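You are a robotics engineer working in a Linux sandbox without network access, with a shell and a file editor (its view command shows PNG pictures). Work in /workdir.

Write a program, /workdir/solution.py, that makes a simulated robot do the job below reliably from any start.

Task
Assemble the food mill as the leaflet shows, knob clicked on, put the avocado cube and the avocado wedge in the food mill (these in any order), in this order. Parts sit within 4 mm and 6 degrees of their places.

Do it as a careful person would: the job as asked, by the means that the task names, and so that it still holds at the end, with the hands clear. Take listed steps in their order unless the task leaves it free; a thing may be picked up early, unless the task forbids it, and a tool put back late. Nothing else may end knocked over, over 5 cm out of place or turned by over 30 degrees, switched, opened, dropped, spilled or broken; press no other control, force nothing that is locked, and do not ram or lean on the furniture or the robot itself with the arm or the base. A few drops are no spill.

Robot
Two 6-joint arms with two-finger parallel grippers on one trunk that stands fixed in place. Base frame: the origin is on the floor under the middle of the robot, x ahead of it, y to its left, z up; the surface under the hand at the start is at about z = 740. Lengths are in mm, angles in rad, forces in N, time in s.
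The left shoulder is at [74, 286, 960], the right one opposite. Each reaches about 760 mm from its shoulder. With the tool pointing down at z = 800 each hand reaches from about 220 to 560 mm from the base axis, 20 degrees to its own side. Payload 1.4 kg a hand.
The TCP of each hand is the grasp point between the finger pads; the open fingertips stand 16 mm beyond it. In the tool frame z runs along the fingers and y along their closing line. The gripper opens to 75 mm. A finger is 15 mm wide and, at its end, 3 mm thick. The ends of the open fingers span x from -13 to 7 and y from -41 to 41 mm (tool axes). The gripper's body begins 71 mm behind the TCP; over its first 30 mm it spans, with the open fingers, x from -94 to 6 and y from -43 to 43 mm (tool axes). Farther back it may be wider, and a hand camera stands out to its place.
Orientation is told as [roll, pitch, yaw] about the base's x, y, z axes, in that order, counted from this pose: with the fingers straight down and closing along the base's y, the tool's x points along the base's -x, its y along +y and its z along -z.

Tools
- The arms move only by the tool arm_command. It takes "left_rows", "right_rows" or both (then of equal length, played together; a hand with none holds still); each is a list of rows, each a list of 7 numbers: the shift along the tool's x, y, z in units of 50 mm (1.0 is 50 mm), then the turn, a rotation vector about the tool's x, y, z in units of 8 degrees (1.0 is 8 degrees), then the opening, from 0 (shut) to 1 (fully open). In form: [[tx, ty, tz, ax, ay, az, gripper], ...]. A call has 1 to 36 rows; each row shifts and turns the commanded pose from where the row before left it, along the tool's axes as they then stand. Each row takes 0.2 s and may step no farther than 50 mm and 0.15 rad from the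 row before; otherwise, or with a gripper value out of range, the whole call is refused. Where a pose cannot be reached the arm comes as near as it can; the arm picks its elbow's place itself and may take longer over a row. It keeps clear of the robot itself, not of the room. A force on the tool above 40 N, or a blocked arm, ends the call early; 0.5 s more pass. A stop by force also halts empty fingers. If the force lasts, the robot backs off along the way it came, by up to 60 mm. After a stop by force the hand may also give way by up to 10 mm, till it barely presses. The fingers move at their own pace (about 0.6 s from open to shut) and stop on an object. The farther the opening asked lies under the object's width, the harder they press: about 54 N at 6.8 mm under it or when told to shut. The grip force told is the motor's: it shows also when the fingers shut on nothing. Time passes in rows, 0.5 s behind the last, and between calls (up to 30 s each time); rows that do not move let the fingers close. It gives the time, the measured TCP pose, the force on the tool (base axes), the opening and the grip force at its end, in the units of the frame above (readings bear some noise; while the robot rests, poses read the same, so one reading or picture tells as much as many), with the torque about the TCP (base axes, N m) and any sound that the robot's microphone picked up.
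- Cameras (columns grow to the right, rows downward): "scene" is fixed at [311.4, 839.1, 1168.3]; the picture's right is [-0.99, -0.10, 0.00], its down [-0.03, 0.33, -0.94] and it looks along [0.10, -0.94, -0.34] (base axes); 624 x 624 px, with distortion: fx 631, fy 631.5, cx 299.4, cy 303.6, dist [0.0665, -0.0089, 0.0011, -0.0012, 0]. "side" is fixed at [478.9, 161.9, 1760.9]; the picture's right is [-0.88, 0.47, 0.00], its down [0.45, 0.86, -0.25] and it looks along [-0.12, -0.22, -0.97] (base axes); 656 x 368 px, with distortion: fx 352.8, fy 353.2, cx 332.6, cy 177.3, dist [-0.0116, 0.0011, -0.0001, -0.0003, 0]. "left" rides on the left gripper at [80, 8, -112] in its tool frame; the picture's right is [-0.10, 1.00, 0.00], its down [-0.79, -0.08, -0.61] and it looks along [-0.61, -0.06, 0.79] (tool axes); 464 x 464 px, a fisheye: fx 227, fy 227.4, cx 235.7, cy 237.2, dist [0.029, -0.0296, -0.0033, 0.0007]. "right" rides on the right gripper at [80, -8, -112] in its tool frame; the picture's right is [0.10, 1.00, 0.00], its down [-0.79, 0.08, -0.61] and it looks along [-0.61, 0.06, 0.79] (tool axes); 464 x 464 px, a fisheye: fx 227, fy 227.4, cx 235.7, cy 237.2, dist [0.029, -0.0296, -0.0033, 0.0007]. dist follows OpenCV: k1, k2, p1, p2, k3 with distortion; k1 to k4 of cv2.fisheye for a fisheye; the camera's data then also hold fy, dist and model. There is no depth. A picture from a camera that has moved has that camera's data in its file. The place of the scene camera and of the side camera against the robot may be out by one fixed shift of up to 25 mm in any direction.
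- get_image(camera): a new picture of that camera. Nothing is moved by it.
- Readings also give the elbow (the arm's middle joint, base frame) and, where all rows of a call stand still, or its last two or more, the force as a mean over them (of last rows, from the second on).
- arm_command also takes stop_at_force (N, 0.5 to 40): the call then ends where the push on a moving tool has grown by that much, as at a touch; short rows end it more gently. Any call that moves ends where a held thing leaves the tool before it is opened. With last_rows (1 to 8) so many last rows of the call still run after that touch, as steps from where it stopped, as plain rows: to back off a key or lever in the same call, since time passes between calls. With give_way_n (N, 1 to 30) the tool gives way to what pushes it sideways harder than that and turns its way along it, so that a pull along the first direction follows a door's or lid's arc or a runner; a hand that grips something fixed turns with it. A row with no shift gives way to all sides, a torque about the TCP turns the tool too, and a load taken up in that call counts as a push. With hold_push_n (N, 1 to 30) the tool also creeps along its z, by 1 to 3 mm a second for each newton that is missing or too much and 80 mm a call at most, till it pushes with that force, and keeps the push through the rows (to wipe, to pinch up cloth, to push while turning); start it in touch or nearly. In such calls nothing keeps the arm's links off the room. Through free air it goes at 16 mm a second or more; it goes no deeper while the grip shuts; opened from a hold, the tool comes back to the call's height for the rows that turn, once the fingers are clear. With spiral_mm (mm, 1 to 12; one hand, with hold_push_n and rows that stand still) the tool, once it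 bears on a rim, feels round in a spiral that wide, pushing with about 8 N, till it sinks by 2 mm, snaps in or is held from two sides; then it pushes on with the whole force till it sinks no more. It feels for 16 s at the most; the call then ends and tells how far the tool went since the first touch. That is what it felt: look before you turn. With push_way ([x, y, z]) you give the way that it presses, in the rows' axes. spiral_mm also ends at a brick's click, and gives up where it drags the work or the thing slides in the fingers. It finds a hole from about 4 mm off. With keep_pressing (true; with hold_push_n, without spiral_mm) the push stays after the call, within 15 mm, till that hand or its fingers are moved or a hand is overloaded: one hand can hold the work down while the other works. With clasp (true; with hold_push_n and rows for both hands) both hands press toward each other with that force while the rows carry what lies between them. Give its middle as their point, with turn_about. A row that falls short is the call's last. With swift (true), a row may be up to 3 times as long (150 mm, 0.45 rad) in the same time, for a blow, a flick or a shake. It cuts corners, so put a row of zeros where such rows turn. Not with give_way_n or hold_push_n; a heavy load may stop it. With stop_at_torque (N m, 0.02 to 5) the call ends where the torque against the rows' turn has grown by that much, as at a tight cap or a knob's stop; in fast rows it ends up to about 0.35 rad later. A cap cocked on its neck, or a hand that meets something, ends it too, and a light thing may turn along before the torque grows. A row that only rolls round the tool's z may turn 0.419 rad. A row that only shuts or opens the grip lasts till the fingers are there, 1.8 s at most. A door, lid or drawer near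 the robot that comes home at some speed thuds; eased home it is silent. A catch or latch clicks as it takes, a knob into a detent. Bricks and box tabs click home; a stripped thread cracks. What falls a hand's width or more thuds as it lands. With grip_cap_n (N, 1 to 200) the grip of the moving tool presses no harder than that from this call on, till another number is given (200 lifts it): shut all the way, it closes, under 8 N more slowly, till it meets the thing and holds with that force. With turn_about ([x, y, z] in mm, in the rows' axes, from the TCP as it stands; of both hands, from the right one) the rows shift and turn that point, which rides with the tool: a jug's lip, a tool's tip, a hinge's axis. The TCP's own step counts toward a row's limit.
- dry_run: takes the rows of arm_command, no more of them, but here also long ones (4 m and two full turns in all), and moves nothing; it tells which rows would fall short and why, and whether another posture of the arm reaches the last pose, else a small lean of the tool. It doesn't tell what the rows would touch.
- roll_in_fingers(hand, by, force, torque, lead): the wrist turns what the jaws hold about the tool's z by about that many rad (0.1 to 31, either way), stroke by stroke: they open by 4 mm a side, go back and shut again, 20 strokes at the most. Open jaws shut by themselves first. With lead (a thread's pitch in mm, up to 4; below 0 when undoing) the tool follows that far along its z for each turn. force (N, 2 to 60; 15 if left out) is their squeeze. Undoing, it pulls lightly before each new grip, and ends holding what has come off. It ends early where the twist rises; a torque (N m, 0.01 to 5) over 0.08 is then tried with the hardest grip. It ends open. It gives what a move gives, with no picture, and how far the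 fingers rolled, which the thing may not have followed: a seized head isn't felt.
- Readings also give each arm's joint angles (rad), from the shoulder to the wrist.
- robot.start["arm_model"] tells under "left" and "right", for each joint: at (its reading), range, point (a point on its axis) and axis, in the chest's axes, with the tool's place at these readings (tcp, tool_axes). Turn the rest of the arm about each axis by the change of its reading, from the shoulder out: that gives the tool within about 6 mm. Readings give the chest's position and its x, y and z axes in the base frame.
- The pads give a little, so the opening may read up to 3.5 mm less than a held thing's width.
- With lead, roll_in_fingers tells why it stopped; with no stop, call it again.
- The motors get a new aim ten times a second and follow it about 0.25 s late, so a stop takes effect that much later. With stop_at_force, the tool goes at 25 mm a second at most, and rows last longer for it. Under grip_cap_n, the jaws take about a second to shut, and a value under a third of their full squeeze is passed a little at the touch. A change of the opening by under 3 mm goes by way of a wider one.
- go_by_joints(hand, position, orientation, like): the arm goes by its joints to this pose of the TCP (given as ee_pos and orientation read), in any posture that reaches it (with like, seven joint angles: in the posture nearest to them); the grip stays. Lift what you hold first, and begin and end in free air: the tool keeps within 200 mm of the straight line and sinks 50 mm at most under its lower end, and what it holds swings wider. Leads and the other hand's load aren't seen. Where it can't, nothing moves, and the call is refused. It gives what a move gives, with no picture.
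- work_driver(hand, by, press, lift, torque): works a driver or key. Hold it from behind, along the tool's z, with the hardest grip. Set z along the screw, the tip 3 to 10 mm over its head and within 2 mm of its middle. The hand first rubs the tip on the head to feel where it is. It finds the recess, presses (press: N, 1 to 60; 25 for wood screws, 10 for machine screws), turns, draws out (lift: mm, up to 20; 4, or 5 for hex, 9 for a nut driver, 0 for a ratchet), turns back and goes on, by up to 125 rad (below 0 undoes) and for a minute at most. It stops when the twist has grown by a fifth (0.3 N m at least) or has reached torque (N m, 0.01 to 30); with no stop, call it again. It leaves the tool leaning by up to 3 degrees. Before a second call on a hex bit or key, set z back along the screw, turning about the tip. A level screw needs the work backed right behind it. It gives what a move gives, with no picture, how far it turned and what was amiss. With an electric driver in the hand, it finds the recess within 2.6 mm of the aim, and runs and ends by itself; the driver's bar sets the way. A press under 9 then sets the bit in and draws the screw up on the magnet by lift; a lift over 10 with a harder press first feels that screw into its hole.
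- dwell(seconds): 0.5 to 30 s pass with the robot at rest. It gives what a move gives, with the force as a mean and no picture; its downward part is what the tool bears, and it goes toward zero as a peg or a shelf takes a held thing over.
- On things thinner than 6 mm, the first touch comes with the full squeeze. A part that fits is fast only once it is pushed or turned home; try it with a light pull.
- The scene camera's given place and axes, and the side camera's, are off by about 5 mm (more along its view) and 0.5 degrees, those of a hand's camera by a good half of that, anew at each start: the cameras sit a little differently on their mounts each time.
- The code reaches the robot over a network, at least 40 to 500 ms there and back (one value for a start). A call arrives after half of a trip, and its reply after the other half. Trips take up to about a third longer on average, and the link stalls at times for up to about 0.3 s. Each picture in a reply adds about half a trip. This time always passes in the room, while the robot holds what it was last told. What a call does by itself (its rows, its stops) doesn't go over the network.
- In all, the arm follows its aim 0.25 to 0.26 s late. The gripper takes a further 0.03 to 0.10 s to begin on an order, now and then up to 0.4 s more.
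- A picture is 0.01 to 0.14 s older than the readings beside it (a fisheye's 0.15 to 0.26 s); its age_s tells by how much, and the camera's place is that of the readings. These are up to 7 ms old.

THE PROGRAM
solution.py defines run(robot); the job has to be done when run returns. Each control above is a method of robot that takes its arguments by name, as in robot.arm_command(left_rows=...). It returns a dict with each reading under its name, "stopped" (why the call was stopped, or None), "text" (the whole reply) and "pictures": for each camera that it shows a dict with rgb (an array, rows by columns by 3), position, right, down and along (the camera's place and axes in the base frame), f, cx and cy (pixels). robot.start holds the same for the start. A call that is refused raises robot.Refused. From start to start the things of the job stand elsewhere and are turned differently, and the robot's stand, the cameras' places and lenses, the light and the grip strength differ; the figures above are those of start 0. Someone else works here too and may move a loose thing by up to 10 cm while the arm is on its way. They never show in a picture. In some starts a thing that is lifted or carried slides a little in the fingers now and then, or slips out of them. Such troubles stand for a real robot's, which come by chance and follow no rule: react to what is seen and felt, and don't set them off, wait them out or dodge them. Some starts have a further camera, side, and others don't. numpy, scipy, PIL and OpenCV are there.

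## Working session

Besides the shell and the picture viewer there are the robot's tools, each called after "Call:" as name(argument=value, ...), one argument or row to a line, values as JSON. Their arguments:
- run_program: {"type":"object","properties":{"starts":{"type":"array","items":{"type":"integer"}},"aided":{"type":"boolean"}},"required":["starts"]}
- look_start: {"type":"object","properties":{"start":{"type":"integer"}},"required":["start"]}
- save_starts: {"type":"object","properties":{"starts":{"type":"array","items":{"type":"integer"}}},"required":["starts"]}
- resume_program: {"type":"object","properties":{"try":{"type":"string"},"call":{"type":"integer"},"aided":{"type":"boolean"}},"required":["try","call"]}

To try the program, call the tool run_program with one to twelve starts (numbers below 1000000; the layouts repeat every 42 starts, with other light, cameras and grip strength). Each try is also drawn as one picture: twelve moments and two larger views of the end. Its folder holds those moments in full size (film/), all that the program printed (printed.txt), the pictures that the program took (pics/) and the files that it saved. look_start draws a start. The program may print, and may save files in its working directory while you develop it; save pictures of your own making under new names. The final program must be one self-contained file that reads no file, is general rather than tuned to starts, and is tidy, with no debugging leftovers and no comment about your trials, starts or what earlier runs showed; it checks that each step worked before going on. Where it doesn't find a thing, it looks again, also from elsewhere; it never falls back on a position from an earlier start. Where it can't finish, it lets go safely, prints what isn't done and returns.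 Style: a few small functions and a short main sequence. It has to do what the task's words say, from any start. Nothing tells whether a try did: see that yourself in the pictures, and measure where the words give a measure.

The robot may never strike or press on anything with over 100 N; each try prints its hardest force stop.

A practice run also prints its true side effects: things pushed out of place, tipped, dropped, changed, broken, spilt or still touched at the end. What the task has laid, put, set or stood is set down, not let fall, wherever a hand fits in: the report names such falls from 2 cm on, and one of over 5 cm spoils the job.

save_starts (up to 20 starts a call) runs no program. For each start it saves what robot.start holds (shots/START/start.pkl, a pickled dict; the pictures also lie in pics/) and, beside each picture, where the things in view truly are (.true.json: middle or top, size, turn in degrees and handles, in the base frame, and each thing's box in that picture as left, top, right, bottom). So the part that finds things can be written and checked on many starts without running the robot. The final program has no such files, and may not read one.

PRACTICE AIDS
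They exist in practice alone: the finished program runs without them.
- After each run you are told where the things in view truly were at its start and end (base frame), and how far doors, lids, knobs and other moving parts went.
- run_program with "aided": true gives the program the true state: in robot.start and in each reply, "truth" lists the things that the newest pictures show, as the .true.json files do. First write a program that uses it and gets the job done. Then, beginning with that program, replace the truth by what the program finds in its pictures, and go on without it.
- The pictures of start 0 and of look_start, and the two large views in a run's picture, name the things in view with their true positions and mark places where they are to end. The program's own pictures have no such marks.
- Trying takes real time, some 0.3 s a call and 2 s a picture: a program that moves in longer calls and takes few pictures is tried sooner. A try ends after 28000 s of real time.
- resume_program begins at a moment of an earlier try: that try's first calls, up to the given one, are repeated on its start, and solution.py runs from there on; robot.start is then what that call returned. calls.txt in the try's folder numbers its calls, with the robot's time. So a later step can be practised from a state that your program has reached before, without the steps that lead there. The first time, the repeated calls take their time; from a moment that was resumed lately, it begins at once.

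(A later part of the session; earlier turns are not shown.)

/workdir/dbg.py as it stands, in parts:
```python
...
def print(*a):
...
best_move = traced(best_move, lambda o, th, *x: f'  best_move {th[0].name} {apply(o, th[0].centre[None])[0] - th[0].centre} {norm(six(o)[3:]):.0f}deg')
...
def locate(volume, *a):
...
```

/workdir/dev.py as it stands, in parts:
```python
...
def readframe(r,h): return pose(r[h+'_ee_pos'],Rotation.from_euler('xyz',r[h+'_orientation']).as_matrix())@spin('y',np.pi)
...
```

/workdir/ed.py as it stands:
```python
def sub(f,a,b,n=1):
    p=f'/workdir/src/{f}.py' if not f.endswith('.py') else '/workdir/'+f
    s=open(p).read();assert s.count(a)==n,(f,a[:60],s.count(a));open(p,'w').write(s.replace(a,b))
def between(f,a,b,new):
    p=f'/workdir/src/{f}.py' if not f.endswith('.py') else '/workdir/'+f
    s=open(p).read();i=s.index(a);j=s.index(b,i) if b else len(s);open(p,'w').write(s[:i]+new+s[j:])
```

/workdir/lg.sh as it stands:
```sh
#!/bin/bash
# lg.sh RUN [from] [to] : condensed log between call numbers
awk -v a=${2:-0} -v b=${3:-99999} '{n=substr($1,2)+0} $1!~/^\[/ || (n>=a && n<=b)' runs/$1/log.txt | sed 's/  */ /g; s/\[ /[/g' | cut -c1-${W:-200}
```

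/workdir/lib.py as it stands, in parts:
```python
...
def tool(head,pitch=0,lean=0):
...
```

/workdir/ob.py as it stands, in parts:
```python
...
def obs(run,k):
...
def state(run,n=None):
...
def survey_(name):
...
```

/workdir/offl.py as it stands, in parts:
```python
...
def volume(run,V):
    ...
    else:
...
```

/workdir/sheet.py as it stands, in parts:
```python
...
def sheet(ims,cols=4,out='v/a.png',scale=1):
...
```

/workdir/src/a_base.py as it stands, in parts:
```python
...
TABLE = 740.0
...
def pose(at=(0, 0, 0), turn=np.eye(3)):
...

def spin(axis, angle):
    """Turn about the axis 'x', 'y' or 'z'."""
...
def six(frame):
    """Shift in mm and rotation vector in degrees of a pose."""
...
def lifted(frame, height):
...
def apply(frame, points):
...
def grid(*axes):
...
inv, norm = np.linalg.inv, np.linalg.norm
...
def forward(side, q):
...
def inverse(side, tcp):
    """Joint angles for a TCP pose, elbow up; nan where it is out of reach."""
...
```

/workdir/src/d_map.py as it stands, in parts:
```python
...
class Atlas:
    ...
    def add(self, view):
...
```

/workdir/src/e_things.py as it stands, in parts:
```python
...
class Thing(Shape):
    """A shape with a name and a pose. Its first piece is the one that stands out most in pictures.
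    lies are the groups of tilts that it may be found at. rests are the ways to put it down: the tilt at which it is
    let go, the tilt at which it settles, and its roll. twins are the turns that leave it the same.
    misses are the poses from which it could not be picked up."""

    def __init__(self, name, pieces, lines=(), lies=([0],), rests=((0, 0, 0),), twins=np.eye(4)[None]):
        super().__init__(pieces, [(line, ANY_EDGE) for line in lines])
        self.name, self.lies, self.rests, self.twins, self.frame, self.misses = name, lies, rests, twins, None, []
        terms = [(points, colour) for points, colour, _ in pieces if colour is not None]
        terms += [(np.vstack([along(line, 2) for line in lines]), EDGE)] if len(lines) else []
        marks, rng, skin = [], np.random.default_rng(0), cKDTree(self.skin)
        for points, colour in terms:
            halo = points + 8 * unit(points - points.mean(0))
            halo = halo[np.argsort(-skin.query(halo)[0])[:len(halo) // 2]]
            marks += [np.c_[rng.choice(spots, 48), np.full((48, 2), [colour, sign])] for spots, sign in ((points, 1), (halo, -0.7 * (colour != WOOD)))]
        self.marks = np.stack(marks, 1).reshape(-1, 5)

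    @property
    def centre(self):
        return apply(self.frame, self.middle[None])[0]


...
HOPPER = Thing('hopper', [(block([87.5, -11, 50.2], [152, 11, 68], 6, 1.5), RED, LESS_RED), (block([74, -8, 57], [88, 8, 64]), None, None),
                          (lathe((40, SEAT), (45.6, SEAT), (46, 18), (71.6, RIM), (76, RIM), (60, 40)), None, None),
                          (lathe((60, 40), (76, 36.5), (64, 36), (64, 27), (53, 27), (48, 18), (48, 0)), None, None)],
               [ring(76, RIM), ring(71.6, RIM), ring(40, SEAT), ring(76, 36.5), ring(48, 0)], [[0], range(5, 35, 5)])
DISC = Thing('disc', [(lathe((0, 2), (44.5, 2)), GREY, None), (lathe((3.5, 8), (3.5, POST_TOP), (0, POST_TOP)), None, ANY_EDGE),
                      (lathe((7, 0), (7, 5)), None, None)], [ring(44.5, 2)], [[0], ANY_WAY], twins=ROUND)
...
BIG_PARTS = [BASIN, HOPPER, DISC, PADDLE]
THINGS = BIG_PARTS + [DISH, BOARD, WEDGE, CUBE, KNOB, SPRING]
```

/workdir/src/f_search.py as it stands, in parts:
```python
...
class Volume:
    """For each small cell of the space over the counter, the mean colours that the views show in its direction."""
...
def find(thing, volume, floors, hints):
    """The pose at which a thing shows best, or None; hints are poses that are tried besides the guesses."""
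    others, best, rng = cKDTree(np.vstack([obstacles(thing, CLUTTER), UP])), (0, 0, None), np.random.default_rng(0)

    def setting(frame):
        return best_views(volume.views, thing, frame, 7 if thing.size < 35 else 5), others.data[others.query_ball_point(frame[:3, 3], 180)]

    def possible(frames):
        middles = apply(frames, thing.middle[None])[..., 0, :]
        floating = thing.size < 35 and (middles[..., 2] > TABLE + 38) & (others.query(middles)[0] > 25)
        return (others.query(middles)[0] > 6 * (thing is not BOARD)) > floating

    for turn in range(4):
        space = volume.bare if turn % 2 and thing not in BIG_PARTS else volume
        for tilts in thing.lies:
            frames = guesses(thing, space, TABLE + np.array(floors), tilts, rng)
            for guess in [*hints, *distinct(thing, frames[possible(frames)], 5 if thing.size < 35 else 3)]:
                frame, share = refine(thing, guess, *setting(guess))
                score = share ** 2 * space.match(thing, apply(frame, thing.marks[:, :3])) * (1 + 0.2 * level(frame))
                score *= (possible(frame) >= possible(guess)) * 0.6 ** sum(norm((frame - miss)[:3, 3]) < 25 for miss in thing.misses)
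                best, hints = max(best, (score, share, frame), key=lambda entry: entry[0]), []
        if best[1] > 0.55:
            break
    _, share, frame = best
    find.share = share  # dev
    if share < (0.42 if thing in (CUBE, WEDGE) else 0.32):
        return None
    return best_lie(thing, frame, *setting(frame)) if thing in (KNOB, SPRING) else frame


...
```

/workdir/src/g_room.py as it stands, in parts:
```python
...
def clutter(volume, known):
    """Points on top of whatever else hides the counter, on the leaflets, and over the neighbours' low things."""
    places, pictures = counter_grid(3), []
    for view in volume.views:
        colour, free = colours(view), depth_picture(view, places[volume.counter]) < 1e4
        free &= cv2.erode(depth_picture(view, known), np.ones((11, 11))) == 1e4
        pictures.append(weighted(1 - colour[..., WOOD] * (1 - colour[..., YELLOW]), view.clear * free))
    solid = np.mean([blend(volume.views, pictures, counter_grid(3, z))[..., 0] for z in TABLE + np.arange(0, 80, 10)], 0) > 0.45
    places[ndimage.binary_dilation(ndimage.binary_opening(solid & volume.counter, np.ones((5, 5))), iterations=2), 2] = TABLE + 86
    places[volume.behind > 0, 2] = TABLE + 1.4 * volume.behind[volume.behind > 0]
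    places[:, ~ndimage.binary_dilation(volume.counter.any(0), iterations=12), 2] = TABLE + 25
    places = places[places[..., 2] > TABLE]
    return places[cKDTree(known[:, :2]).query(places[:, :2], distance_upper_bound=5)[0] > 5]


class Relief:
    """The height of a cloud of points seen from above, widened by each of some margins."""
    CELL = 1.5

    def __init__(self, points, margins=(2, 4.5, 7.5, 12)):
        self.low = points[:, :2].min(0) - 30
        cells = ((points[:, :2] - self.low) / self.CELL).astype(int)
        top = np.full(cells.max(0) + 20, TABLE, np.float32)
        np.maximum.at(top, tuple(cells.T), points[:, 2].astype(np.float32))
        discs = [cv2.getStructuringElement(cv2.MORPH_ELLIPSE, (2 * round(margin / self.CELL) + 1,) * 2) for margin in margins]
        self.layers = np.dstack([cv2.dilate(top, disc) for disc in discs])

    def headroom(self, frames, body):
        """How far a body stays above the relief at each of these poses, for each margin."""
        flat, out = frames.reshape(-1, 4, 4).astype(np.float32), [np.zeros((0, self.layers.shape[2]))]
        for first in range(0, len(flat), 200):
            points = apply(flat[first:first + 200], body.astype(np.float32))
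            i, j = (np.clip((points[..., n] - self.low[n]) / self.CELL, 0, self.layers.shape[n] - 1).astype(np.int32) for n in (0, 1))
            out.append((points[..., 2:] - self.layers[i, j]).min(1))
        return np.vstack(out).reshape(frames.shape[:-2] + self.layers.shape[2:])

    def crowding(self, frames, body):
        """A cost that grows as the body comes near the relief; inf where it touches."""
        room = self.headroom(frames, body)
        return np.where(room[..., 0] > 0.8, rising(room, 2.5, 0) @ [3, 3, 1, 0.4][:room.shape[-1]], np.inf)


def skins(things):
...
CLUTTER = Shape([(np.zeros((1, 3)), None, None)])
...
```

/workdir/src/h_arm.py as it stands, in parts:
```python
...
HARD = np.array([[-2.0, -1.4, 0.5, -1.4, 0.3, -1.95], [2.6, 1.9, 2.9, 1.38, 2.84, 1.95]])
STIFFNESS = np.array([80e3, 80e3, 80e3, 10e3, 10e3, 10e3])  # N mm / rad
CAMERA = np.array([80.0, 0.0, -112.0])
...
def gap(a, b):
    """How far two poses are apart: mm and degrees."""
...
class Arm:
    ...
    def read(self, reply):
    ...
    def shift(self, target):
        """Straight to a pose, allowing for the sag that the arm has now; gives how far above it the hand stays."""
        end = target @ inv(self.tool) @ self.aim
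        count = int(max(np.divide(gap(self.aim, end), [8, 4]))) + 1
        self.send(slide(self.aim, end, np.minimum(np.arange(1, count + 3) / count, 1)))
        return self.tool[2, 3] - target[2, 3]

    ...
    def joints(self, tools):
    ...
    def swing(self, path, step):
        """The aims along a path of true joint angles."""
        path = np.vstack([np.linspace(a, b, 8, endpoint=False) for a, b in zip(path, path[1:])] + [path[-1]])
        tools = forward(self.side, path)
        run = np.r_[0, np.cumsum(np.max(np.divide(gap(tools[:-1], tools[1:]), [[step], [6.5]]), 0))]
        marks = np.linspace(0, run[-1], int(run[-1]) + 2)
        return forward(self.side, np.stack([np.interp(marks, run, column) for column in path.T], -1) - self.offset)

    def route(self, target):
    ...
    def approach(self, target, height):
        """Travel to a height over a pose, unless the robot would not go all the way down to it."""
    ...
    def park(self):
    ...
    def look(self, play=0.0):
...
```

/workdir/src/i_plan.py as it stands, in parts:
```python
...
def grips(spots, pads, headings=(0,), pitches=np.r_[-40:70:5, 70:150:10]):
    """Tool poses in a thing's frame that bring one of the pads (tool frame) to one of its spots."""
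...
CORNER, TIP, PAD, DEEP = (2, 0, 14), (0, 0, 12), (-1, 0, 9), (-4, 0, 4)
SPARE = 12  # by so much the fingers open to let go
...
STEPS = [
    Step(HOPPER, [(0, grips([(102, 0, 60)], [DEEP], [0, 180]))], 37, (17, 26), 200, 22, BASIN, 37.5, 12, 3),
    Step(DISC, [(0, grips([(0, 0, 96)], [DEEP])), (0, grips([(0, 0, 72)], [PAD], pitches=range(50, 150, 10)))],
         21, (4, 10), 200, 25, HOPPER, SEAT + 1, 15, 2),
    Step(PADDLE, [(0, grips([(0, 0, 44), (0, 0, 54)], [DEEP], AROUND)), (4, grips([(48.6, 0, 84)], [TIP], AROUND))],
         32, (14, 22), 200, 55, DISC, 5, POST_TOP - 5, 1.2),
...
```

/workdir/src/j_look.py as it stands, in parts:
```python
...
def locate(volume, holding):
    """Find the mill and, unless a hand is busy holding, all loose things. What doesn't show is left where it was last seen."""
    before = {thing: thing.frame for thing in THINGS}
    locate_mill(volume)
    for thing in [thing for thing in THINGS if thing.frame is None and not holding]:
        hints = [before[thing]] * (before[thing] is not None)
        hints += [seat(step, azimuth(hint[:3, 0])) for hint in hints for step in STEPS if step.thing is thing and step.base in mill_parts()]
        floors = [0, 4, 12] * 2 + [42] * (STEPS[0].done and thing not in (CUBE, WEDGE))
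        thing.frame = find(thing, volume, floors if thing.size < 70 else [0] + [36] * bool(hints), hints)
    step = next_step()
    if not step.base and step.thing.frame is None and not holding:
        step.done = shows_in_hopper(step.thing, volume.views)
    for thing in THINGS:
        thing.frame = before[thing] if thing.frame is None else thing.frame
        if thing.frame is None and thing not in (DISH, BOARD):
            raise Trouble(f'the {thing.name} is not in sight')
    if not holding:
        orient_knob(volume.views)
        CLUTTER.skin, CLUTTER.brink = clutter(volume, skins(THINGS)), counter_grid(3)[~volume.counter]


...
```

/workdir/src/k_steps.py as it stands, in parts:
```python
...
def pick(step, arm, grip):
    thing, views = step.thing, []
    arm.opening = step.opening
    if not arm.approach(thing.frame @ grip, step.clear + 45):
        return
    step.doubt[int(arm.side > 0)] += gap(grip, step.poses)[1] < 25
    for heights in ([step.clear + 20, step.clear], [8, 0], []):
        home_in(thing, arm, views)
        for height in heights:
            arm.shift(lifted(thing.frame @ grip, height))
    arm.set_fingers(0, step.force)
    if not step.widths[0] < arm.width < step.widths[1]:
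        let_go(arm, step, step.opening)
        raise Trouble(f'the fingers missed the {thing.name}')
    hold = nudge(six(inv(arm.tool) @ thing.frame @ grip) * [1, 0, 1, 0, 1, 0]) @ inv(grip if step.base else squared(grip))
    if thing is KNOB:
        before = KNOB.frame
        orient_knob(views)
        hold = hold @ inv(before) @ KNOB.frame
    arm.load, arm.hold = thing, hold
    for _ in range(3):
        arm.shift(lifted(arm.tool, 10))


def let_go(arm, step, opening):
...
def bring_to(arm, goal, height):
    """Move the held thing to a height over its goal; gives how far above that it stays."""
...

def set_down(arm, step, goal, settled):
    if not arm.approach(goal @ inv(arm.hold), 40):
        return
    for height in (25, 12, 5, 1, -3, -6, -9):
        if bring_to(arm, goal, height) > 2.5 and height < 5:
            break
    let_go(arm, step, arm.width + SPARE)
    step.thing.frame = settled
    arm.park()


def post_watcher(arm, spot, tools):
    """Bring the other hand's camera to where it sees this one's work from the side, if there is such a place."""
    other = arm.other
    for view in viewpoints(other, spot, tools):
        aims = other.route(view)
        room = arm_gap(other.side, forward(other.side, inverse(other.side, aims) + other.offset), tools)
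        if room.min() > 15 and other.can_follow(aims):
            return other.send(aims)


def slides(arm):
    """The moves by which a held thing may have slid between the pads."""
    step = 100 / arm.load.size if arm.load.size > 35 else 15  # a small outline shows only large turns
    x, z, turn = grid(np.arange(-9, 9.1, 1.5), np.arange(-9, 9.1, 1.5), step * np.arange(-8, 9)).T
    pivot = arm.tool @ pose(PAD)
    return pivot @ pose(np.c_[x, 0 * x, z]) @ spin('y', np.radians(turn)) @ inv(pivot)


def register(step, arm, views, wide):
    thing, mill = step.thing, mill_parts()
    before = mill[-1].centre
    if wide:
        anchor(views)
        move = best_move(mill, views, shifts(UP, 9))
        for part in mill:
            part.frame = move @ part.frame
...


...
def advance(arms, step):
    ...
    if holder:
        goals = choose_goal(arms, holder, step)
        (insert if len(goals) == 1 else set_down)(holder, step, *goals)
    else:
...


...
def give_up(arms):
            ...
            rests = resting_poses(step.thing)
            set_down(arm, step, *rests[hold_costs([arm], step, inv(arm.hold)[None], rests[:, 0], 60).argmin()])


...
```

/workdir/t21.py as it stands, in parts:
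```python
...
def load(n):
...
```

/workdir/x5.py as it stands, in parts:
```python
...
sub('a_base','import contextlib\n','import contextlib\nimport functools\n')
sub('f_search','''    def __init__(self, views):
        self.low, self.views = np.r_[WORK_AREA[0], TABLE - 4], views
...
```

View /workdir/v/b.png

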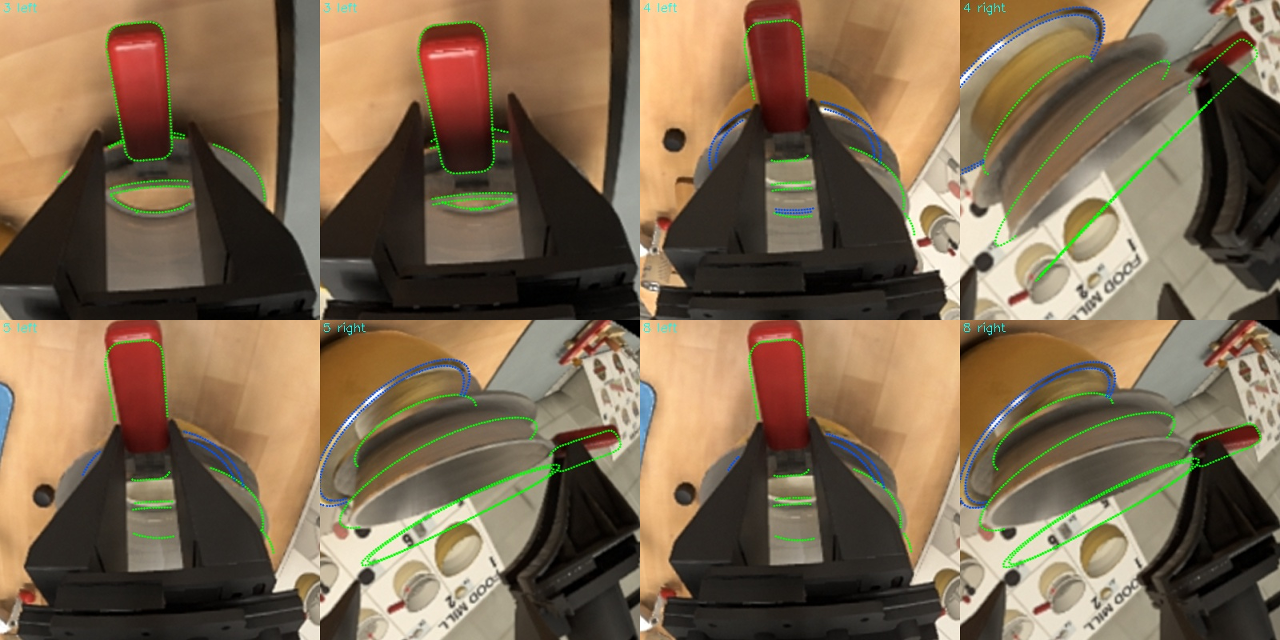

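View /workdir/runs/036_start35/film.png

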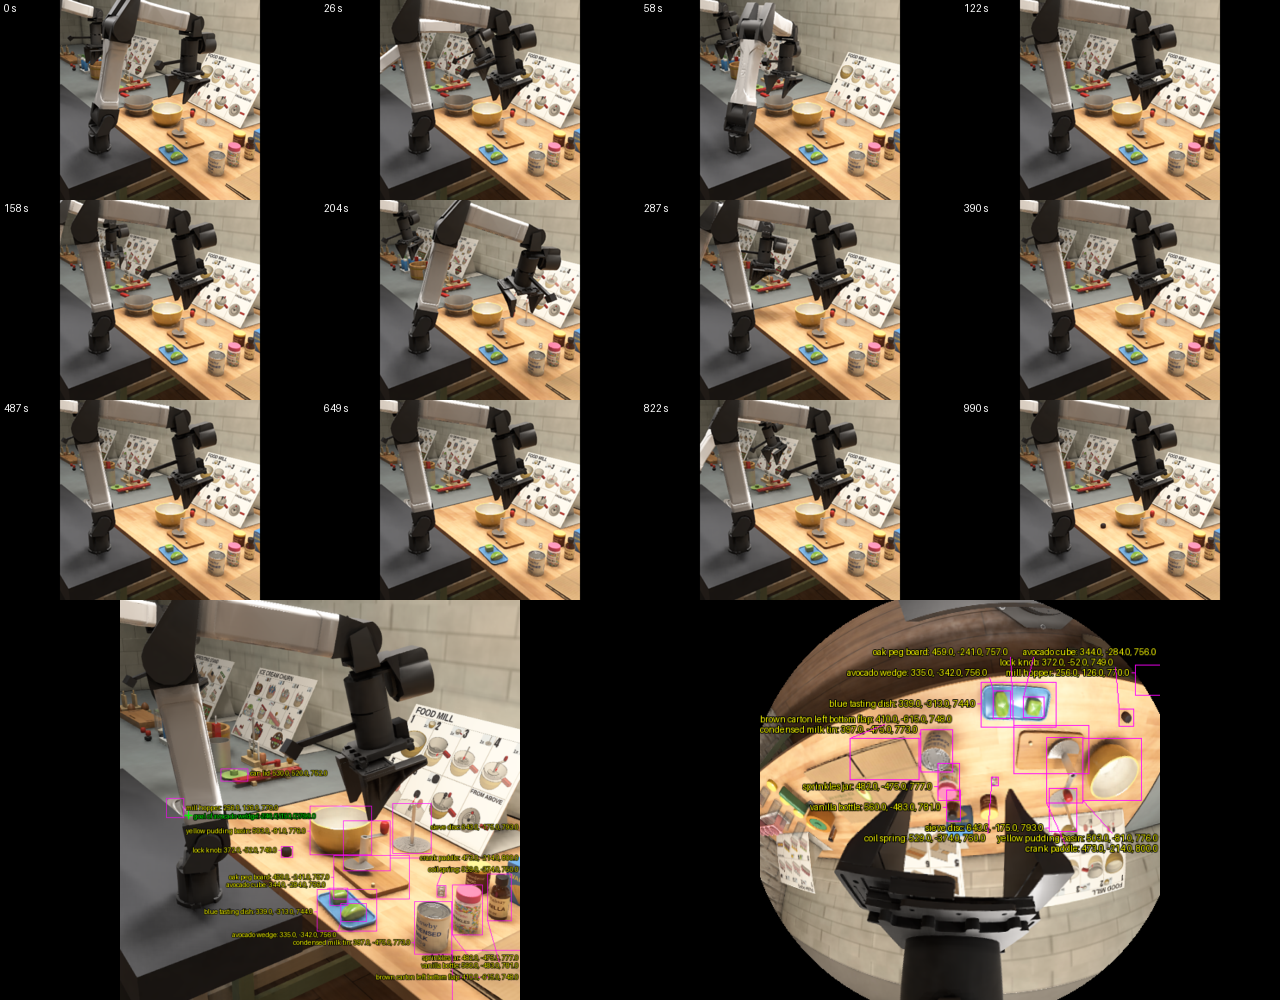

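```bash
cd /workdir; cat > t56.py <<'E'
import pickle,glob,numpy as np,sys
from scipy.spatial.transform import Rotation as R
name=sys.argv[1]
for d in sorted(sum((glob.glob(f'runs/{r}*') for r in sys.argv[2:]),[])):
    try: f=open(d+'/rec.pk','rb')
    except FileNotFoundError: continue
    out=[];first=None;hand=None
    while True:
        try: n,call,k,r=pickle.load(f)
        except EOFError: break
        t=next((t for t in r.get('truth') or [] if t['name']==name),None)
        if call!='arm_command' or not t: continue
        h='left' if 'left_rows' in k else 'right'
        if t.get('held') and (hand is None or h==hand) and r[h+'_finger_force']>5:
            rot=R.from_euler('xyz',r[h+'_orientation']).as_matrix()@np.diag([-1,1,-1])
            rel=rot.T@(np.array(t['centre'])-r[h+'_ee_pos'])
            if first is None: first=rel;hand=h;out.append(f"{r[h+'_finger_force']:.0f}N p{np.degrees(np.arccos(-rot[2,2])):.0f}")
            dd=rel-first;out.append(f"({dd[0]:.0f},{dd[2]:.0f} t{t['tilt']} w{r[h+'_width']})")
            if len(out)>5: break
        elif first is not None and not t.get('held'): break
    print(d[5:],*out)
E
python3 t56.py 'mill hopper' 029 030 031 032 034 035 036
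```

```text
029_start11 59N p24 (0,0 t1 w21.8) (0,0 t2 w21.8) (0,-0 t2 w21.8) (6,3 t3 w21.8) (5,4 t15 w21.8)
029_start23 51N p23 (0,0 t1 w22.0) (0,1 t3 w22.0) (0,1 t3 w22.0) (-1,3 t3 w22.0) (-1,6 t14 w22.0)
029_start25 57N p19 (0,0 t1 w21.5) (0,-1 t1 w21.5) (-0,-0 t1 w21.5) (-3,-1 t1 w21.5) (-2,-0 t1 w21.5)
029_start27 56N p36 (0,0 t1 w21.7) (0,-1 t1 w21.7) (0,-1 t1 w21.7) (13,2 t5 w21.7) (12,2 t15 w21.7)
029_start29 50N p8 (0,0 t2 w21.5) (1,1 t2 w21.5) (1,-0 t2 w21.5) (-3,2 t1 w21.5) (-7,4 t13 w21.5)
029_start6 54N p4 (0,0 t1 w21.7) (-0,-0 t1 w21.7) (-0,0 t1 w21.7) (-1,1 t1 w21.7) (-2,-1 t14 w21.7)
030_start1 57N p17 (0,0 t2 w21.5) (1,-0 t3 w21.5) (0,-0 t3 w21.5) (1,3 t3 w21.5) (0,4 t14 w21.5)
030_start2 51N p22 (0,0 t1 w21.6) (0,0 t2 w21.6) (1,0 t2 w21.6) (4,2 t3 w21.6) (4,5 t15 w21.6)
030_start28 53N p21 (0,0 t1 w21.4) (0,-1 t1 w21.4) (-0,-1 t1 w21.4) (4,-1 t1 w21.4) (4,-2 t0 w21.4)
030_start38 52N p35 (0,0 t1 w21.4) (-0,-0 t2 w21.4) (0,-0 t2 w21.4) (16,-0 t7 w21.4) (19,3 t19 w21.4)
030_start4 50N p27 (0,0 t0 w21.8) (1,0 t1 w21.8) (0,-1 t1 w21.8) (-7,-2 t5 w21.8) (-6,-1 t14 w21.8)
030_start7 52N p38 (0,0 t1 w21.8) (1,-1 t2 w21.8) (1,-1 t2 w21.8) (3,-3 t1 w21.8) (-0,-6 t13 w21.8)
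031_start13 60N p41 (0,0 t2 w21.5) (-0,1 t1 w21.5) (1,1 t2 w21.5) (-4,1 t2 w21.5) (-2,0 t14 w21.5)
031_start28 53N p16 (0,0 t0 w22.0) (0,0 t1 w22.0) (0,-0 t1 w22.0) (4,3 t3 w22.0) (4,4 t3 w22.0)
031_start49
031_start7
032_start10 51N p38 (0,0 t1 w21.6) (1,0 t2 w21.6) (0,0 t2 w21.6) (2,0 t1 w21.6) (1,-1 t13 w21.6)
032_start49 52N p38 (0,0 t1 w21.4) (0,1 t2 w21.4) (-0,1 t2 w21.4) (0,-1 t1 w21.4) (-3,-3 t13 w21.4)
032_start7 52N p38 (0,0 t1 w21.8) (0,-1 t2 w21.8) (0,1 t2 w21.8) (0,7 t6 w21.8) (-1,5 t14 w21.8)
032_start9 57N p22 (0,0 t1 w21.9) (-1,-0 t3 w21.9) (-1,-0 t3 w21.9) (6,-0 t2 w21.9) (5,-2 t14 w21.9)
034_start12 51N p17 (0,0 t1 w21.5) (0,0 t2 w21.5) (0,-0 t2 w21.5) (-2,3 t2 w21.5) (-4,4 t14 w21.5)
034_start14 50N p36 (0,0 t1 w21.8) (-0,0 t2 w21.8) (0,1 t4 w21.8) (-14,4 t2 w21.8) (-14,2 t14 w21.8)
034_start15 50N p41 (0,0 t1 w21.8) (-0,-1 t1 w21.8) (-0,0 t1 w21.8) (1,2 t2 w21.8) (1,1 t14 w21.8)
034_start16 55N p15 (0,0 t1 w21.6) (-0,-0 t1 w21.6) (0,-1 t1 w21.6) (-4,1 t1 w21.6) (-4,2 t14 w21.6)
034_start17 56N p42 (0,0 t0 w21.8) (0,1 t2 w21.8) (0,2 t3 w21.8) (-2,-1 t2 w21.8) (-5,-5 t13 w21.8)
034_start18 59N p22 (0,0 t1 w21.4) (-1,1 t1 w21.4) (-0,1 t1 w21.4) (4,-2 t1 w21.4) (4,-4 t14 w21.4)
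034_start19 53N p16 (0,0 t0 w21.9) (0,-0 t2 w21.9) (0,-1 t2 w21.9) (1,-2 t1 w21.9) (1,-2 t14 w21.9)
034_start20 58N p5 (0,0 t1 w21.7) (-0,0 t2 w21.7) (0,1 t1 w21.7) (-0,2 t1 w21.7) (0,2 t0 w21.7)
035_start19 53N p16 (0,0 t1 w21.5) (-0,-0 t2 w21.5) (-0,-0 t2 w21.5) (5,3 t6 w21.5) (4,4 t14 w21.5)
035_start21 52N p45 (0,0 t2 w21.6) (-0,0 t3 w21.6) (0,1 t3 w21.6) (-2,-1 t2 w21.6) (-1,-2 t13 w21.6)
035_start22 52N p31 (0,0 t1 w21.7) (-0,-1 t3 w21.7) (1,-1 t3 w21.7) (12,1 t6 w21.7) (11,1 t15 w21.7)
035_start24 58N p23 (0,0 t1 w21.7) (1,1 t3 w21.7) (0,0 t3 w21.7) (3,1 t2 w21.7) (5,1 t14 w21.7)
035_start26 50N p29 (0,0 t1 w21.5) (0,0 t3 w21.5) (1,-0 t3 w21.5) (6,4 t3 w21.5) (5,3 t14 w21.5)
035_start30 50N p4 (0,0 t0 w21.6) (-0,-0 t1 w21.6) (-0,-1 t1 w21.6) (-2,1 t1 w21.6) (-2,1 t1 w21.6)
035_start31 59N p1 (0,0 t0 w21.8) (-0,0 t0 w21.8) (0,0 t0 w21.8) (-11,-3 t1 w21.8) (-11,-3 t1 w21.8)
035_start32 58N p8 (0,0 t0 w21.5) (-0,-1 t2 w21.5) (-1,-1 t2 w21.5) (1,4 t2 w21.5) (0,2 t14 w21.5)
036_start33 59N p25 (0,0 t1 w21.6) (0,1 t1 w21.6) (0,0 t1 w21.6) (-10,-2 t3 w21.6) (-10,1 t14 w21.6)
036_start34 53N p22 (0,0 t1 w21.5) (0,1 t3 w21.5) (1,-0 t3 w21.5) (-4,3 t3 w21.5) (-3,5 t14 w21.5)
036_start35 50N p29 (0,0 t1 w21.5) (0,-1 t2 w21.5) (15,16 t0 w21.0) (286,-54 t139 w0.0)
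036_start36 59N p5 (0,0 t1 w21.6) (0,0 t2 w21.6) (-0,-0 t2 w21.6) (3,0 t0 w21.6) (2,-0 t14 w21.6)
036_start37 51N p18 (0,0 t2 w22.0) (-1,-0 t2 w22.0) (-0,1 t2 w22.0) (5,5 t3 w22.0) (4,7 t15 w22.0)
036_start39 55N p12 (0,0 t2 w21.8) (10,14 t0 w21.4) (10,13 t1 w21.4) (17,10 t0 w21.4) (16,11 t19 w21.4)
036_start40 54N p31 (0,0 t1 w21.4) (-0,-0 t3 w21.4) (-0,-1 t3 w21.4) (-1,-4 t3 w21.4) (-0,-2 t14 w21.4)
036_start41 52N p36 (0,0 t1 w21.5) (1,1 t2 w21.5) (1,1 t3 w21.5) (-8,-4 t3 w21.5) (-7,-4 t14 w21.5)
```

```bash
cd /workdir; W=200 ./lg.sh 036_start35 200 400 | grep -v -E 'find (disc|paddle|dish|board|spring|avo|basin)|knob tilt|shift|fingers' | head -40; W=200 ./lg.sh 036_start35 0 90 | grep 'find knob'
```

```text
[241 619s] find hopper 0.13 NONE T[256. 126. 771.] y-60 t140
[241 619s] find knob 0.86 [672.7 -39.1 747.7] t0 T[678. -45. 749.] y-163 t0
[241 619s] ==== DO hopper
[241 619s] GRIP hopper left h-43 p59 q[0.7 0.2 2.3 -0.4 1.5 -0.1] 1.6
[243 653s] approach True left [418.1 12. 905.6] off [2.7 1.3 3.6] trunk 135
[244 653s] best_move hopper [-0.5 0.2 -1.4] 0deg
[244 653s] o6 hopper moved [0.3 2.3 0.2] drift tilt0.7 z844.9 hop0.14(648) T[256. 126. 770.] y-60 t140
[244 653s] PRINT Trouble: the hopper is not where it was.
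[288 749s] find hopper 0.15 NONE T[256. 126. 770.] y-60 t141
[288 749s] find knob 0.87 [672.7 -39.2 747.9] t0 T[678. -45. 749.] y-163 t0
[288 749s] ==== DO hopper
[288 749s] GRIP hopper left h-41 p29 q[0.7 0.4 1.6 0.6 1.6 -0. ] 2.2
[290 783s] approach True left [416.7 13.1 907.4] off [-2.9 0.9 1.8] trunk 173
[291 783s] best_move hopper [1.9 -2.2 3.7] 0deg
[291 783s] o7 hopper moved [-0.3 -0.8 0.4] drift tilt0.6 z849.0 hop0.13(612) T[256. 126. 770.] y-60 t141
[291 783s] PRINT Trouble: the hopper is not where it was.
[335 881s] find hopper 0.14 NONE T[256. 126. 770.] y-60 t141
[335 881s] find knob 0.88 [672.7 -39.2 747.8] t0 T[678. -45. 749.] y-163 t0
[335 881s] GRIP knob right h47 p50 q[0.3 1.3 0.8 0.2 1.2 -0.3] 18.8
[337 918s] approach True right [667.5 -44.7 755.8] off [0.9 0.1 4.5] trunk 387
[338 918s] best_move knob [0. 0. 0.] 0deg
[338 918s] o8 knob moved [0. 0.3 0.5] drift tilt0.0 z739.3 kno0.71(75) T[678. -45. 749.] y-163 t0
[341 922s] o9 knob moved [-0.1 -1.6 0.8] drift [0.6 -0.4 0.1] tilt0.0 z740.1 kno0.67(75)/0.32(80) T[678. -45. 749.] y-163 t0
[344 925s] o10 knob moved [-1.1 -2.1 1.1] drift [0.4 -0.4 -0.1] [-0. 0.2 0.5] tilt0.0 z741.2 kno0.67(76)/0.38(81)/0.55(82) T[678. -45. 749.] y-163 t0
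[348 932s] GOAL rest [359.7 -52. 740. ] h60 p51 q[0.6 0.5 2.5 -0.7 1.2 -0.3] 5.3
[351 946s] approach True right [359. -53.3 760.2] off [-0.1 0.2 1.2] trunk 104
[362 968s] ==== DO hopper
[362 968s] GRIP hopper left h-43 p59 q[0.7 0.2 2.2 -0.3 1.5 -0. ] 2.9
[364 974s] approach True left [419.2 11.2 908.6] off [0.8 -0.6 3.5] trunk 136
[365 974s] best_move hopper [-0.5 0.2 -1.4] 0deg
[365 974s] o11 hopper moved [1.2 0.1 -0.7] drift tilt0.6 z846.9 hop0.15(641) T[256. 126. 770.] y-60 t141
[365 974s] PRINT Trouble: the hopper is not where it was.
[365 974s] PRINT Not done: hopper, disc, paddle, spring, knob, avocado wedge, avocado cube
[44 91s] find knob 0.88 [672.8 -39. 747.7] t0 T[678. -45. 749.] y-163 t0
[88 211s] find knob 0.88 [672.7 -39.1 747.7] t0 T[678. -45. 749.] y-163 t0
```

```bash
cd /workdir; export OMP_NUM_THREADS=1 OPENBLAS_NUM_THREADS=1; cat > t57.py <<'E'
from ob import *
S=pickle.load(open(sorted(glob.glob('shots/*/start.pkl'))[0],'rb'))
m=S['arm_model']
for h in ('left','right'):
    js=m[h]['joints'] if 'joints' in m[h] else m[h]
    side=1 if h=='right' else -1
    print(h,[ (j['at'],j['range']) for j in js] if isinstance(js,list) else js)
    print(inverse(side,readframe(S,h)))
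arms,V,T=survey_('runs/036_start35/survey44.pk');vol=Volume(V)
for a in arms: a.refused=[]
locate(vol,False)
ims=[]
for n in (44,88):
    arms=state('036_start35',n);im=np.full((600,1100,3),255,np.uint8)
    for P,c in ((CLUTTER.skin,(255,0,0)),(skins(THINGS),(0,0,255))):
        for p in P: cv2.circle(im,(int(550-p[1]),int(750-p[0])),1,c if c[2] else (255,int(255-min(255,(p[2]-740)*3)),0),-1)
    ims.append(im)
sheet(ims,1,scale=0.8)
E
python3 t57.py
```

```text
left {'at': [0.76515, 0.28588, 0.0, 1.50081, 1.35246, 1.56521, 0.76079], 'range': [[-2.58309, 3.01942], [-1.53589, 2.05949], [0.0, 0.0], [0.03491, 3.05433], [-1.53589, 1.53589], [0.03491, 3.10669], [-2.05949, 2.05949]], 'point': [[60.0, 300.0, -40.9], [74.4, 286.1, 0.0], [74.4, 286.1, 0.0], [128.1, 234.6, 253.3], [310.0, 59.9, 259.4], [338.6, 32.5, 185.5], [310.1, 59.6, 150.1]], 'axis': [[0.0, 0.0, -1.0], [0.6926, 0.7213, 0.0], [0.0, 0.0, 0.0], [0.6926, 0.7213, 0.0], [0.6926, 0.7213, 0.0], [0.7213, -0.6926, 0.0023], [0.0022, 0.0055, 1.0]], 'slides': [False, False, False, False, False, False, False], 'tcp': [265.8, 59.1, 19.2], 'tool_axes': [[-1.0, 0.0042, 0.0022], [0.0042, 1.0, -0.0055], [-0.0022, -0.0055, -1.0]]}
[0.77 0.29 1.5  1.35 1.57 0.76]
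right {'at': [0.23894, 0.17139, 0.0, 1.6434, 1.3247, 1.56626, 0.23876], 'range': [[-2.58309, 3.01942], [-1.53589, 2.05949], [0.0, 0.0], [0.03491, 3.05433], [-1.53589, 1.53589], [0.03491, 3.10669], [-2.05949, 2.05949]], 'point': [[60.0, -300.0, -40.9], [79.4, -295.2, 0.0], [79.4, -295.2, 0.0], [123.2, -284.6, 260.1], [368.3, -224.9, 259.2], [406.8, -215.5, 185.2], [368.4, -224.7, 149.9]], 'axis': [[0.0, 0.0, 1.0], [-0.2367, 0.9716, 0.0], [0.0, 0.0, 0.0], [-0.2367, 0.9716, 0.0], [-0.2367, 0.9716, 0.0], [-0.9716, -0.2367, -0.002], [0.0009, 0.0048, -1.0]], 'slides': [False, False, False, False, False, False, False], 'tcp': [324.6, -224.1, 18.8], 'tool_axes': [[-1.0, -0.0002, -0.0009], [-0.0002, 1.0, 0.0048], [0.0009, 0.0048, -1.0]]}
[0.24 0.17 1.64 1.32 1.57 0.24]
```

View /workdir/v/a.png

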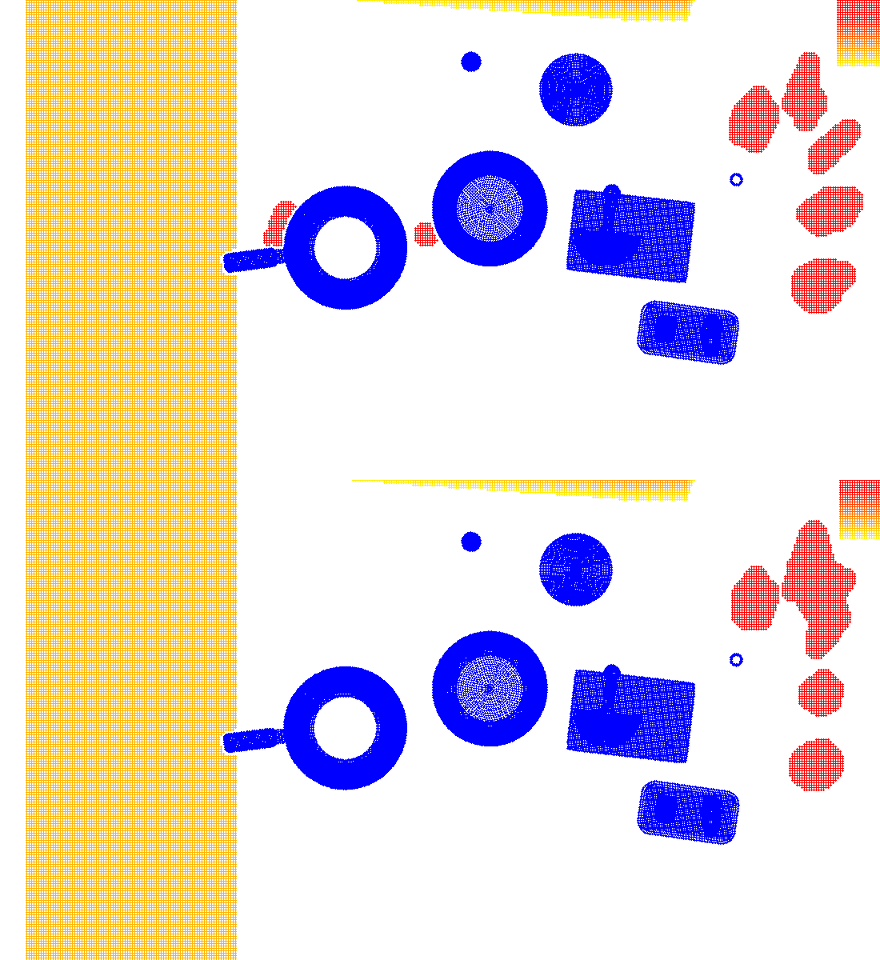

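```bash
cd /workdir; export OMP_NUM_THREADS=1 OPENBLAS_NUM_THREADS=1; cat > t58.py <<'E'
from ob import *
import re
from multiprocessing import Pool
def wide(arm,reach=18,n=8):
    step = 100 / arm.load.size
    x, z, turn = grid(*[np.arange(-reach, reach+.1, 1.5)]*2, step * np.arange(-n, n+1)).T
    pivot = arm.tool @ pose(PAD)
    return pivot @ pose(np.c_[x, 0 * x, z]) @ spin('y', np.radians(turn)) @ inv(pivot)
def job(run):
    cv2.setNumThreads(1)
    L=open(f'runs/{run}/log.txt').read().split('\n');out=run;seen=set()
    for i,l in enumerate(L):
        m=re.search(r'best_move (hopper|disc|paddle)',l)
        if not m or 'best_move basin' not in L[i-1] or m[1] in seen: continue
        seen.add(m[1]);k=int(re.search(r' o(\d+) ',L[i+1])[1])
        arms,sp,V,T=obs(run,k);a=V[0].arm;th=a.load;st=next(s for s in STEPS if s.thing is th)
        if th is HOPPER:
            d=gap(inv(a.hold),st.poses);g=st.poses[(d[0]+d[1]).argmin()]
            if run=='036_start39': g=grips([(102,0,60)],[DEEP],[180],[10])[0]
            a.hold=inv(g)
        a.tool=V[0].tool;th.frame=a.tool@a.hold
        t0=time.time();pivot=a.tool@pose(PAD);out+=f' | {th.name[:3]}'
        for views in (V[:1],V):
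            mv=six(inv(pivot)@best_move([th],views,wide(a),0.01 if len(views)>1 else DOUBT)@pivot);out+=f' ({mv[0]:.0f},{mv[2]:.0f},{mv[4]:.0f}d)'
            if len(sys.argv)>2: break
    return out+f' {time.time()-t0:.1f}s'
DOUBT=float(sys.argv[1])
if __name__=='__main__':
    with Pool(2) as p:
        for l in p.imap(job,['036_start39','032_start7','030_start38','030_start7','034_start17','035_start24']+([] if len(sys.argv)<3 else [r[5:] for r in sorted(glob.glob('runs/03[456]*'))])): print(l,flush=True)
E
python3 t58.py 0.005
```

```text
036_start39 | hop (9,10,-2d) (8,12,-0d) 8.7s
032_start7 | hop (3,0,-7d) (0,3,-7d) | dis (0,1,-0d) (-2,3,-0d) | pad (0,-0,-0d) (0,1,-0d) 4.9s
030_start38 | hop (0,0,4d) (0,2,4d) | dis (0,-0,-0d) (0,3,-0d) | pad (-2,3,0d) (-2,3,0d) 6.3s
030_start7 | hop (-0,0,0d) (-0,0,0d) | dis (-2,0,0d) (-2,3,0d) | pad (4,4,0d) (4,6,0d) 4.9s
034_start17 | hop (-3,0,-1d) (-1,-1,-1d) | dis (0,0,0d) (0,3,0d) | pad (0,-1,1d) (0,0,3d) 6.4s
035_start24 | hop (-1,0,-1d) (0,-1,-1d) | dis (-2,0,-0d) (-2,2,-0d) | pad (-0,-0,-0d) (1,-0,-1d) 6.0s
```

```bash
cd /workdir; export OMP_NUM_THREADS=1 OPENBLAS_NUM_THREADS=1; python3 t58.py 0.005 all | tail -n +7
```

```text
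034_start12 | hop (-2,1,-1d) | dis (0,0,-0d) | pad (-2,3,-1d) 3.1s
034_start14 | hop (-2,0,0d) | dis (-2,0,0d) | pad (-2,3,-0d) 2.5s
034_start15 | hop (-3,2,1d) | dis (-0,0,-0d) | pad (-2,2,1d) 2.4s
034_start16 | hop (0,-0,0d) | dis (-2,0,1d) | pad (0,0,-0d) 2.5s
034_start17 | hop (-3,0,-1d) | dis (0,0,0d) | pad (0,-1,1d) 1.6s
034_start18 | hop (-0,2,1d) | dis (-2,0,-0d) | pad (0,0,0d) 3.1s
034_start19 | hop (0,-3,0d) | dis (-0,-0,-0d) | pad (0,0,0d) 2.6s
034_start20 | hop (0,0,0d) | dis (2,0,-0d) | pad (-0,-0,-0d) 2.1s
035_start19 | hop (2,-1,4d) | dis (0,0,-0d) | pad (0,-0,0d) 2.3s
035_start21 | hop (-2,2,-0d) | dis (-1,0,0d) | pad (-1,0,0d) 2.2s
035_start22 | hop (-2,0,3d) | dis (0,0,0d) | pad (0,0,-0d) 2.4s
035_start24 | hop (-1,0,-1d) | dis (-2,0,-0d) | pad (-0,-0,-0d) 1.7s
035_start26 | hop (-1,0,-0d) | dis (-0,-0,0d) | pad (-2,2,0d) 2.6s
035_start30 | hop (-2,-0,-1d) | dis (0,0,0d) | pad (0,-0,-1d) 2.4s
035_start31 | hop (-0,0,0d) | dis (-1,0,0d) | pad (-2,3,-0d) 2.6s
035_start32 | hop (0,-2,1d) | dis (0,-0,-0d) | pad (0,0,-0d) 1.6s
036_start33 | hop (0,3,-1d) | dis (0,3,0d) | pad (-0,0,0d) 1.9s
036_start34 | hop (-0,0,-0d) | dis (0,0,-0d) | pad (0,0,0d) 1.6smultiprocessing.pool.RemoteTraceback: 
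"""
Traceback (most recent call last):
  File "/workdir/t58.py", line 26, in job
    return out+f' {time.time()-t0:.1f}s'
                               ^^
UnboundLocalError: cannot access local variable 't0' where it is not associated with a value
"""

The above exception was the direct cause of the following exception:

Traceback (most recent call last):
  File "/workdir/t58.py", line 30, in <module>
    for l in p.imap(job,['036_start39','032_start7','030_start38','030_start7','034_start17','035_start24']+([] if len(sys.argv)<3 else [r[5:] for r in sorted(glob.glob('runs/03[456]*'))])): print(l,flush=True)
             ~~~~~~^^^^^^^^^^^^^^^^^^^^^^^^^^^^^^^^^^^^^^^^^^^^^^^^^^^^^^^^^^^^^^^^^^^^^^^^^^^^^^^^^^^^^^^^^^^^^^^^^^^^^^^^^^^^^^^^^^^^^^^^^^^^^^^^^^^^^^^^^^^^^^^^^^^^^^^^^^^^^^^^^^^^^^^^^^
UnboundLocalError: cannot access local variable 't0' where it is not associated with a value
```

```bash
cd /workdir; export OMP_NUM_THREADS=1 OPENBLAS_NUM_THREADS=1; python3 - <<'E'
from ed import *
# joint limits
sub('h_arm',"STIFFNESS = ","LIMITS = np.array([[-2.55, -1.51, 0.06, -1.51, 0.06, -2.04], [3.0, 2.04, 3.03, 1.51, 3.08, 2.04]])\nSTIFFNESS = ")
sub('h_arm',"        end = target @ inv(self.tool) @ self.aim\n","        end = forward(self.side, np.clip(self.joints(target @ inv(self.tool) @ self.aim), *LIMITS))\n")
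sub('h_arm',"        return forward(self.side, np.stack([np.interp(marks, run, column) for column in path.T], -1) - self.offset)\n",
"        path = np.stack([np.interp(marks, run, column) for column in path.T], -1)\n        return forward(self.side, np.clip(path - self.offset, *LIMITS))\n")
# slides
between('k_steps','def slides','def register','''def slides(arm):
    """The moves by which a held thing may have slid between the pads. A small outline shows only large turns."""
    reach, step = (18, 100 / arm.load.size) if arm.load in BIG_PARTS else (9, 15)
    x, z, turn = grid(*[np.arange(-reach, reach + 1, 1.5)] * 2, step * np.arange(-8, 9)).T
    pivot = arm.tool @ pose(PAD)
    return pivot @ pose(np.c_[x, 0 * x, z]) @ spin('y', np.radians(turn)) @ inv(pivot)


''')
sub('k_steps','''    for _ in range(3):
        arm.shift(lifted(arm.tool, 10))

''','''    rest = thing.frame
    for _ in range(3):
        arm.shift(lifted(arm.tool, 10))
    if thing in (HOPPER, DISC) and has_slid(arm):
        put_down(arm, step, rest, rest)


def has_slid(arm):
    """Whether the held thing has slid too far in the fingers to be carried on."""
    view, before = arm.look(), arm.hold
    arm.hold = inv(arm.tool) @ best_move([arm.load], [view], slides(arm), 0.005) @ arm.load.frame
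    return norm(apply(arm.hold @ inv(before), np.array([PAD])) - PAD) > 7.5

''')
between('k_steps','def set_down','def post_watcher','''def put_down(arm, step, goal, settled):
    for height in (25, 12, 5, 1, -3, -6, -9):
        if bring_to(arm, goal, height) > 2.5 and height < 5:
            break
    let_go(arm, step, arm.width + SPARE)
    step.thing.frame = settled
    arm.park()


def set_aside(arm, step, goal, settled):
    if arm.approach(goal @ inv(arm.hold), 40):
        put_down(arm, step, goal, settled)


''')
sub('k_steps','else set_down)','else set_aside)')
sub('k_steps','            set_down(arm, step, *rests','            set_aside(arm, step, *rests')
# misses
sub('e_things','''    @property
    def centre''','''    def missed_at(self, frame):
        return sum(norm((frame - miss)[:3, 3]) < 25 for miss in self.misses)

    @property
    def centre''')
sub('f_search',"0.6 ** sum(norm((frame - miss)[:3, 3]) < 25 for miss in thing.misses)","0.6 ** thing.missed_at(frame)")
sub('j_look','''        thing.frame = before[thing] if thing.frame is None else thing.frame
''','''        if thing.frame is None and before[thing] is not None and (holding or thing.missed_at(before[thing]) < 2):
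            thing.frame = before[thing]
''')
# clutter
between('g_room',"    places[ndimage.binary_dilation(ndimage.binary_opening(solid","    places[volume.behind > 0, 2]",'''    apart = cKDTree(known[:, :2]).query(places[..., :2], distance_upper_bound=15)[0]
    solid = ndimage.binary_opening(solid & volume.counter & (apart > 14), np.ones((5, 5)))  # next to a thing, it is shadow
    places[ndimage.binary_dilation(solid, iterations=2), 2] = TABLE + 86
''')
between('g_room',"    places = places[places[..., 2] > TABLE]\n","class Relief",'''    return places[(places[..., 2] > TABLE) & (apart > 5)]


''')
E
cat > t59.py <<'E'
from ob import *
from multiprocessing import Pool
def job(run):
    cv2.setNumThreads(1)
    arms,V,T=survey_(f'runs/{run}/survey44.pk');vol=Volume(V)
    n=min(int(f.split('state')[1][:-3]) for f in glob.glob(f'runs/{run}/state*.pk'));state(run,n)
    im=np.full((600,1100,3),255,np.uint8)
    for P,c in ((CLUTTER.skin[CLUTTER.skin[:,2]==826],(0,255,0)),(clutter(vol,skins(THINGS)),(255,0,0)),(skins(THINGS),(0,0,255))):
        for p in P: cv2.circle(im,(int(550-p[1]),int(750-p[0])),3 if c[1] else 1,c if not c[0] else (255,int(255-min(255,(p[2]-740)*3)),0),-1)
    return im
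if __name__=='__main__':
    with Pool(2) as p: ims=p.map(job,['036_start35','036_start33','036_start39','036_start41','035_start26','035_start21','035_start32','035_start19'])
    sheet(ims,2,scale=0.55)
E
python3 t59.py
```

```text
(no output)
```

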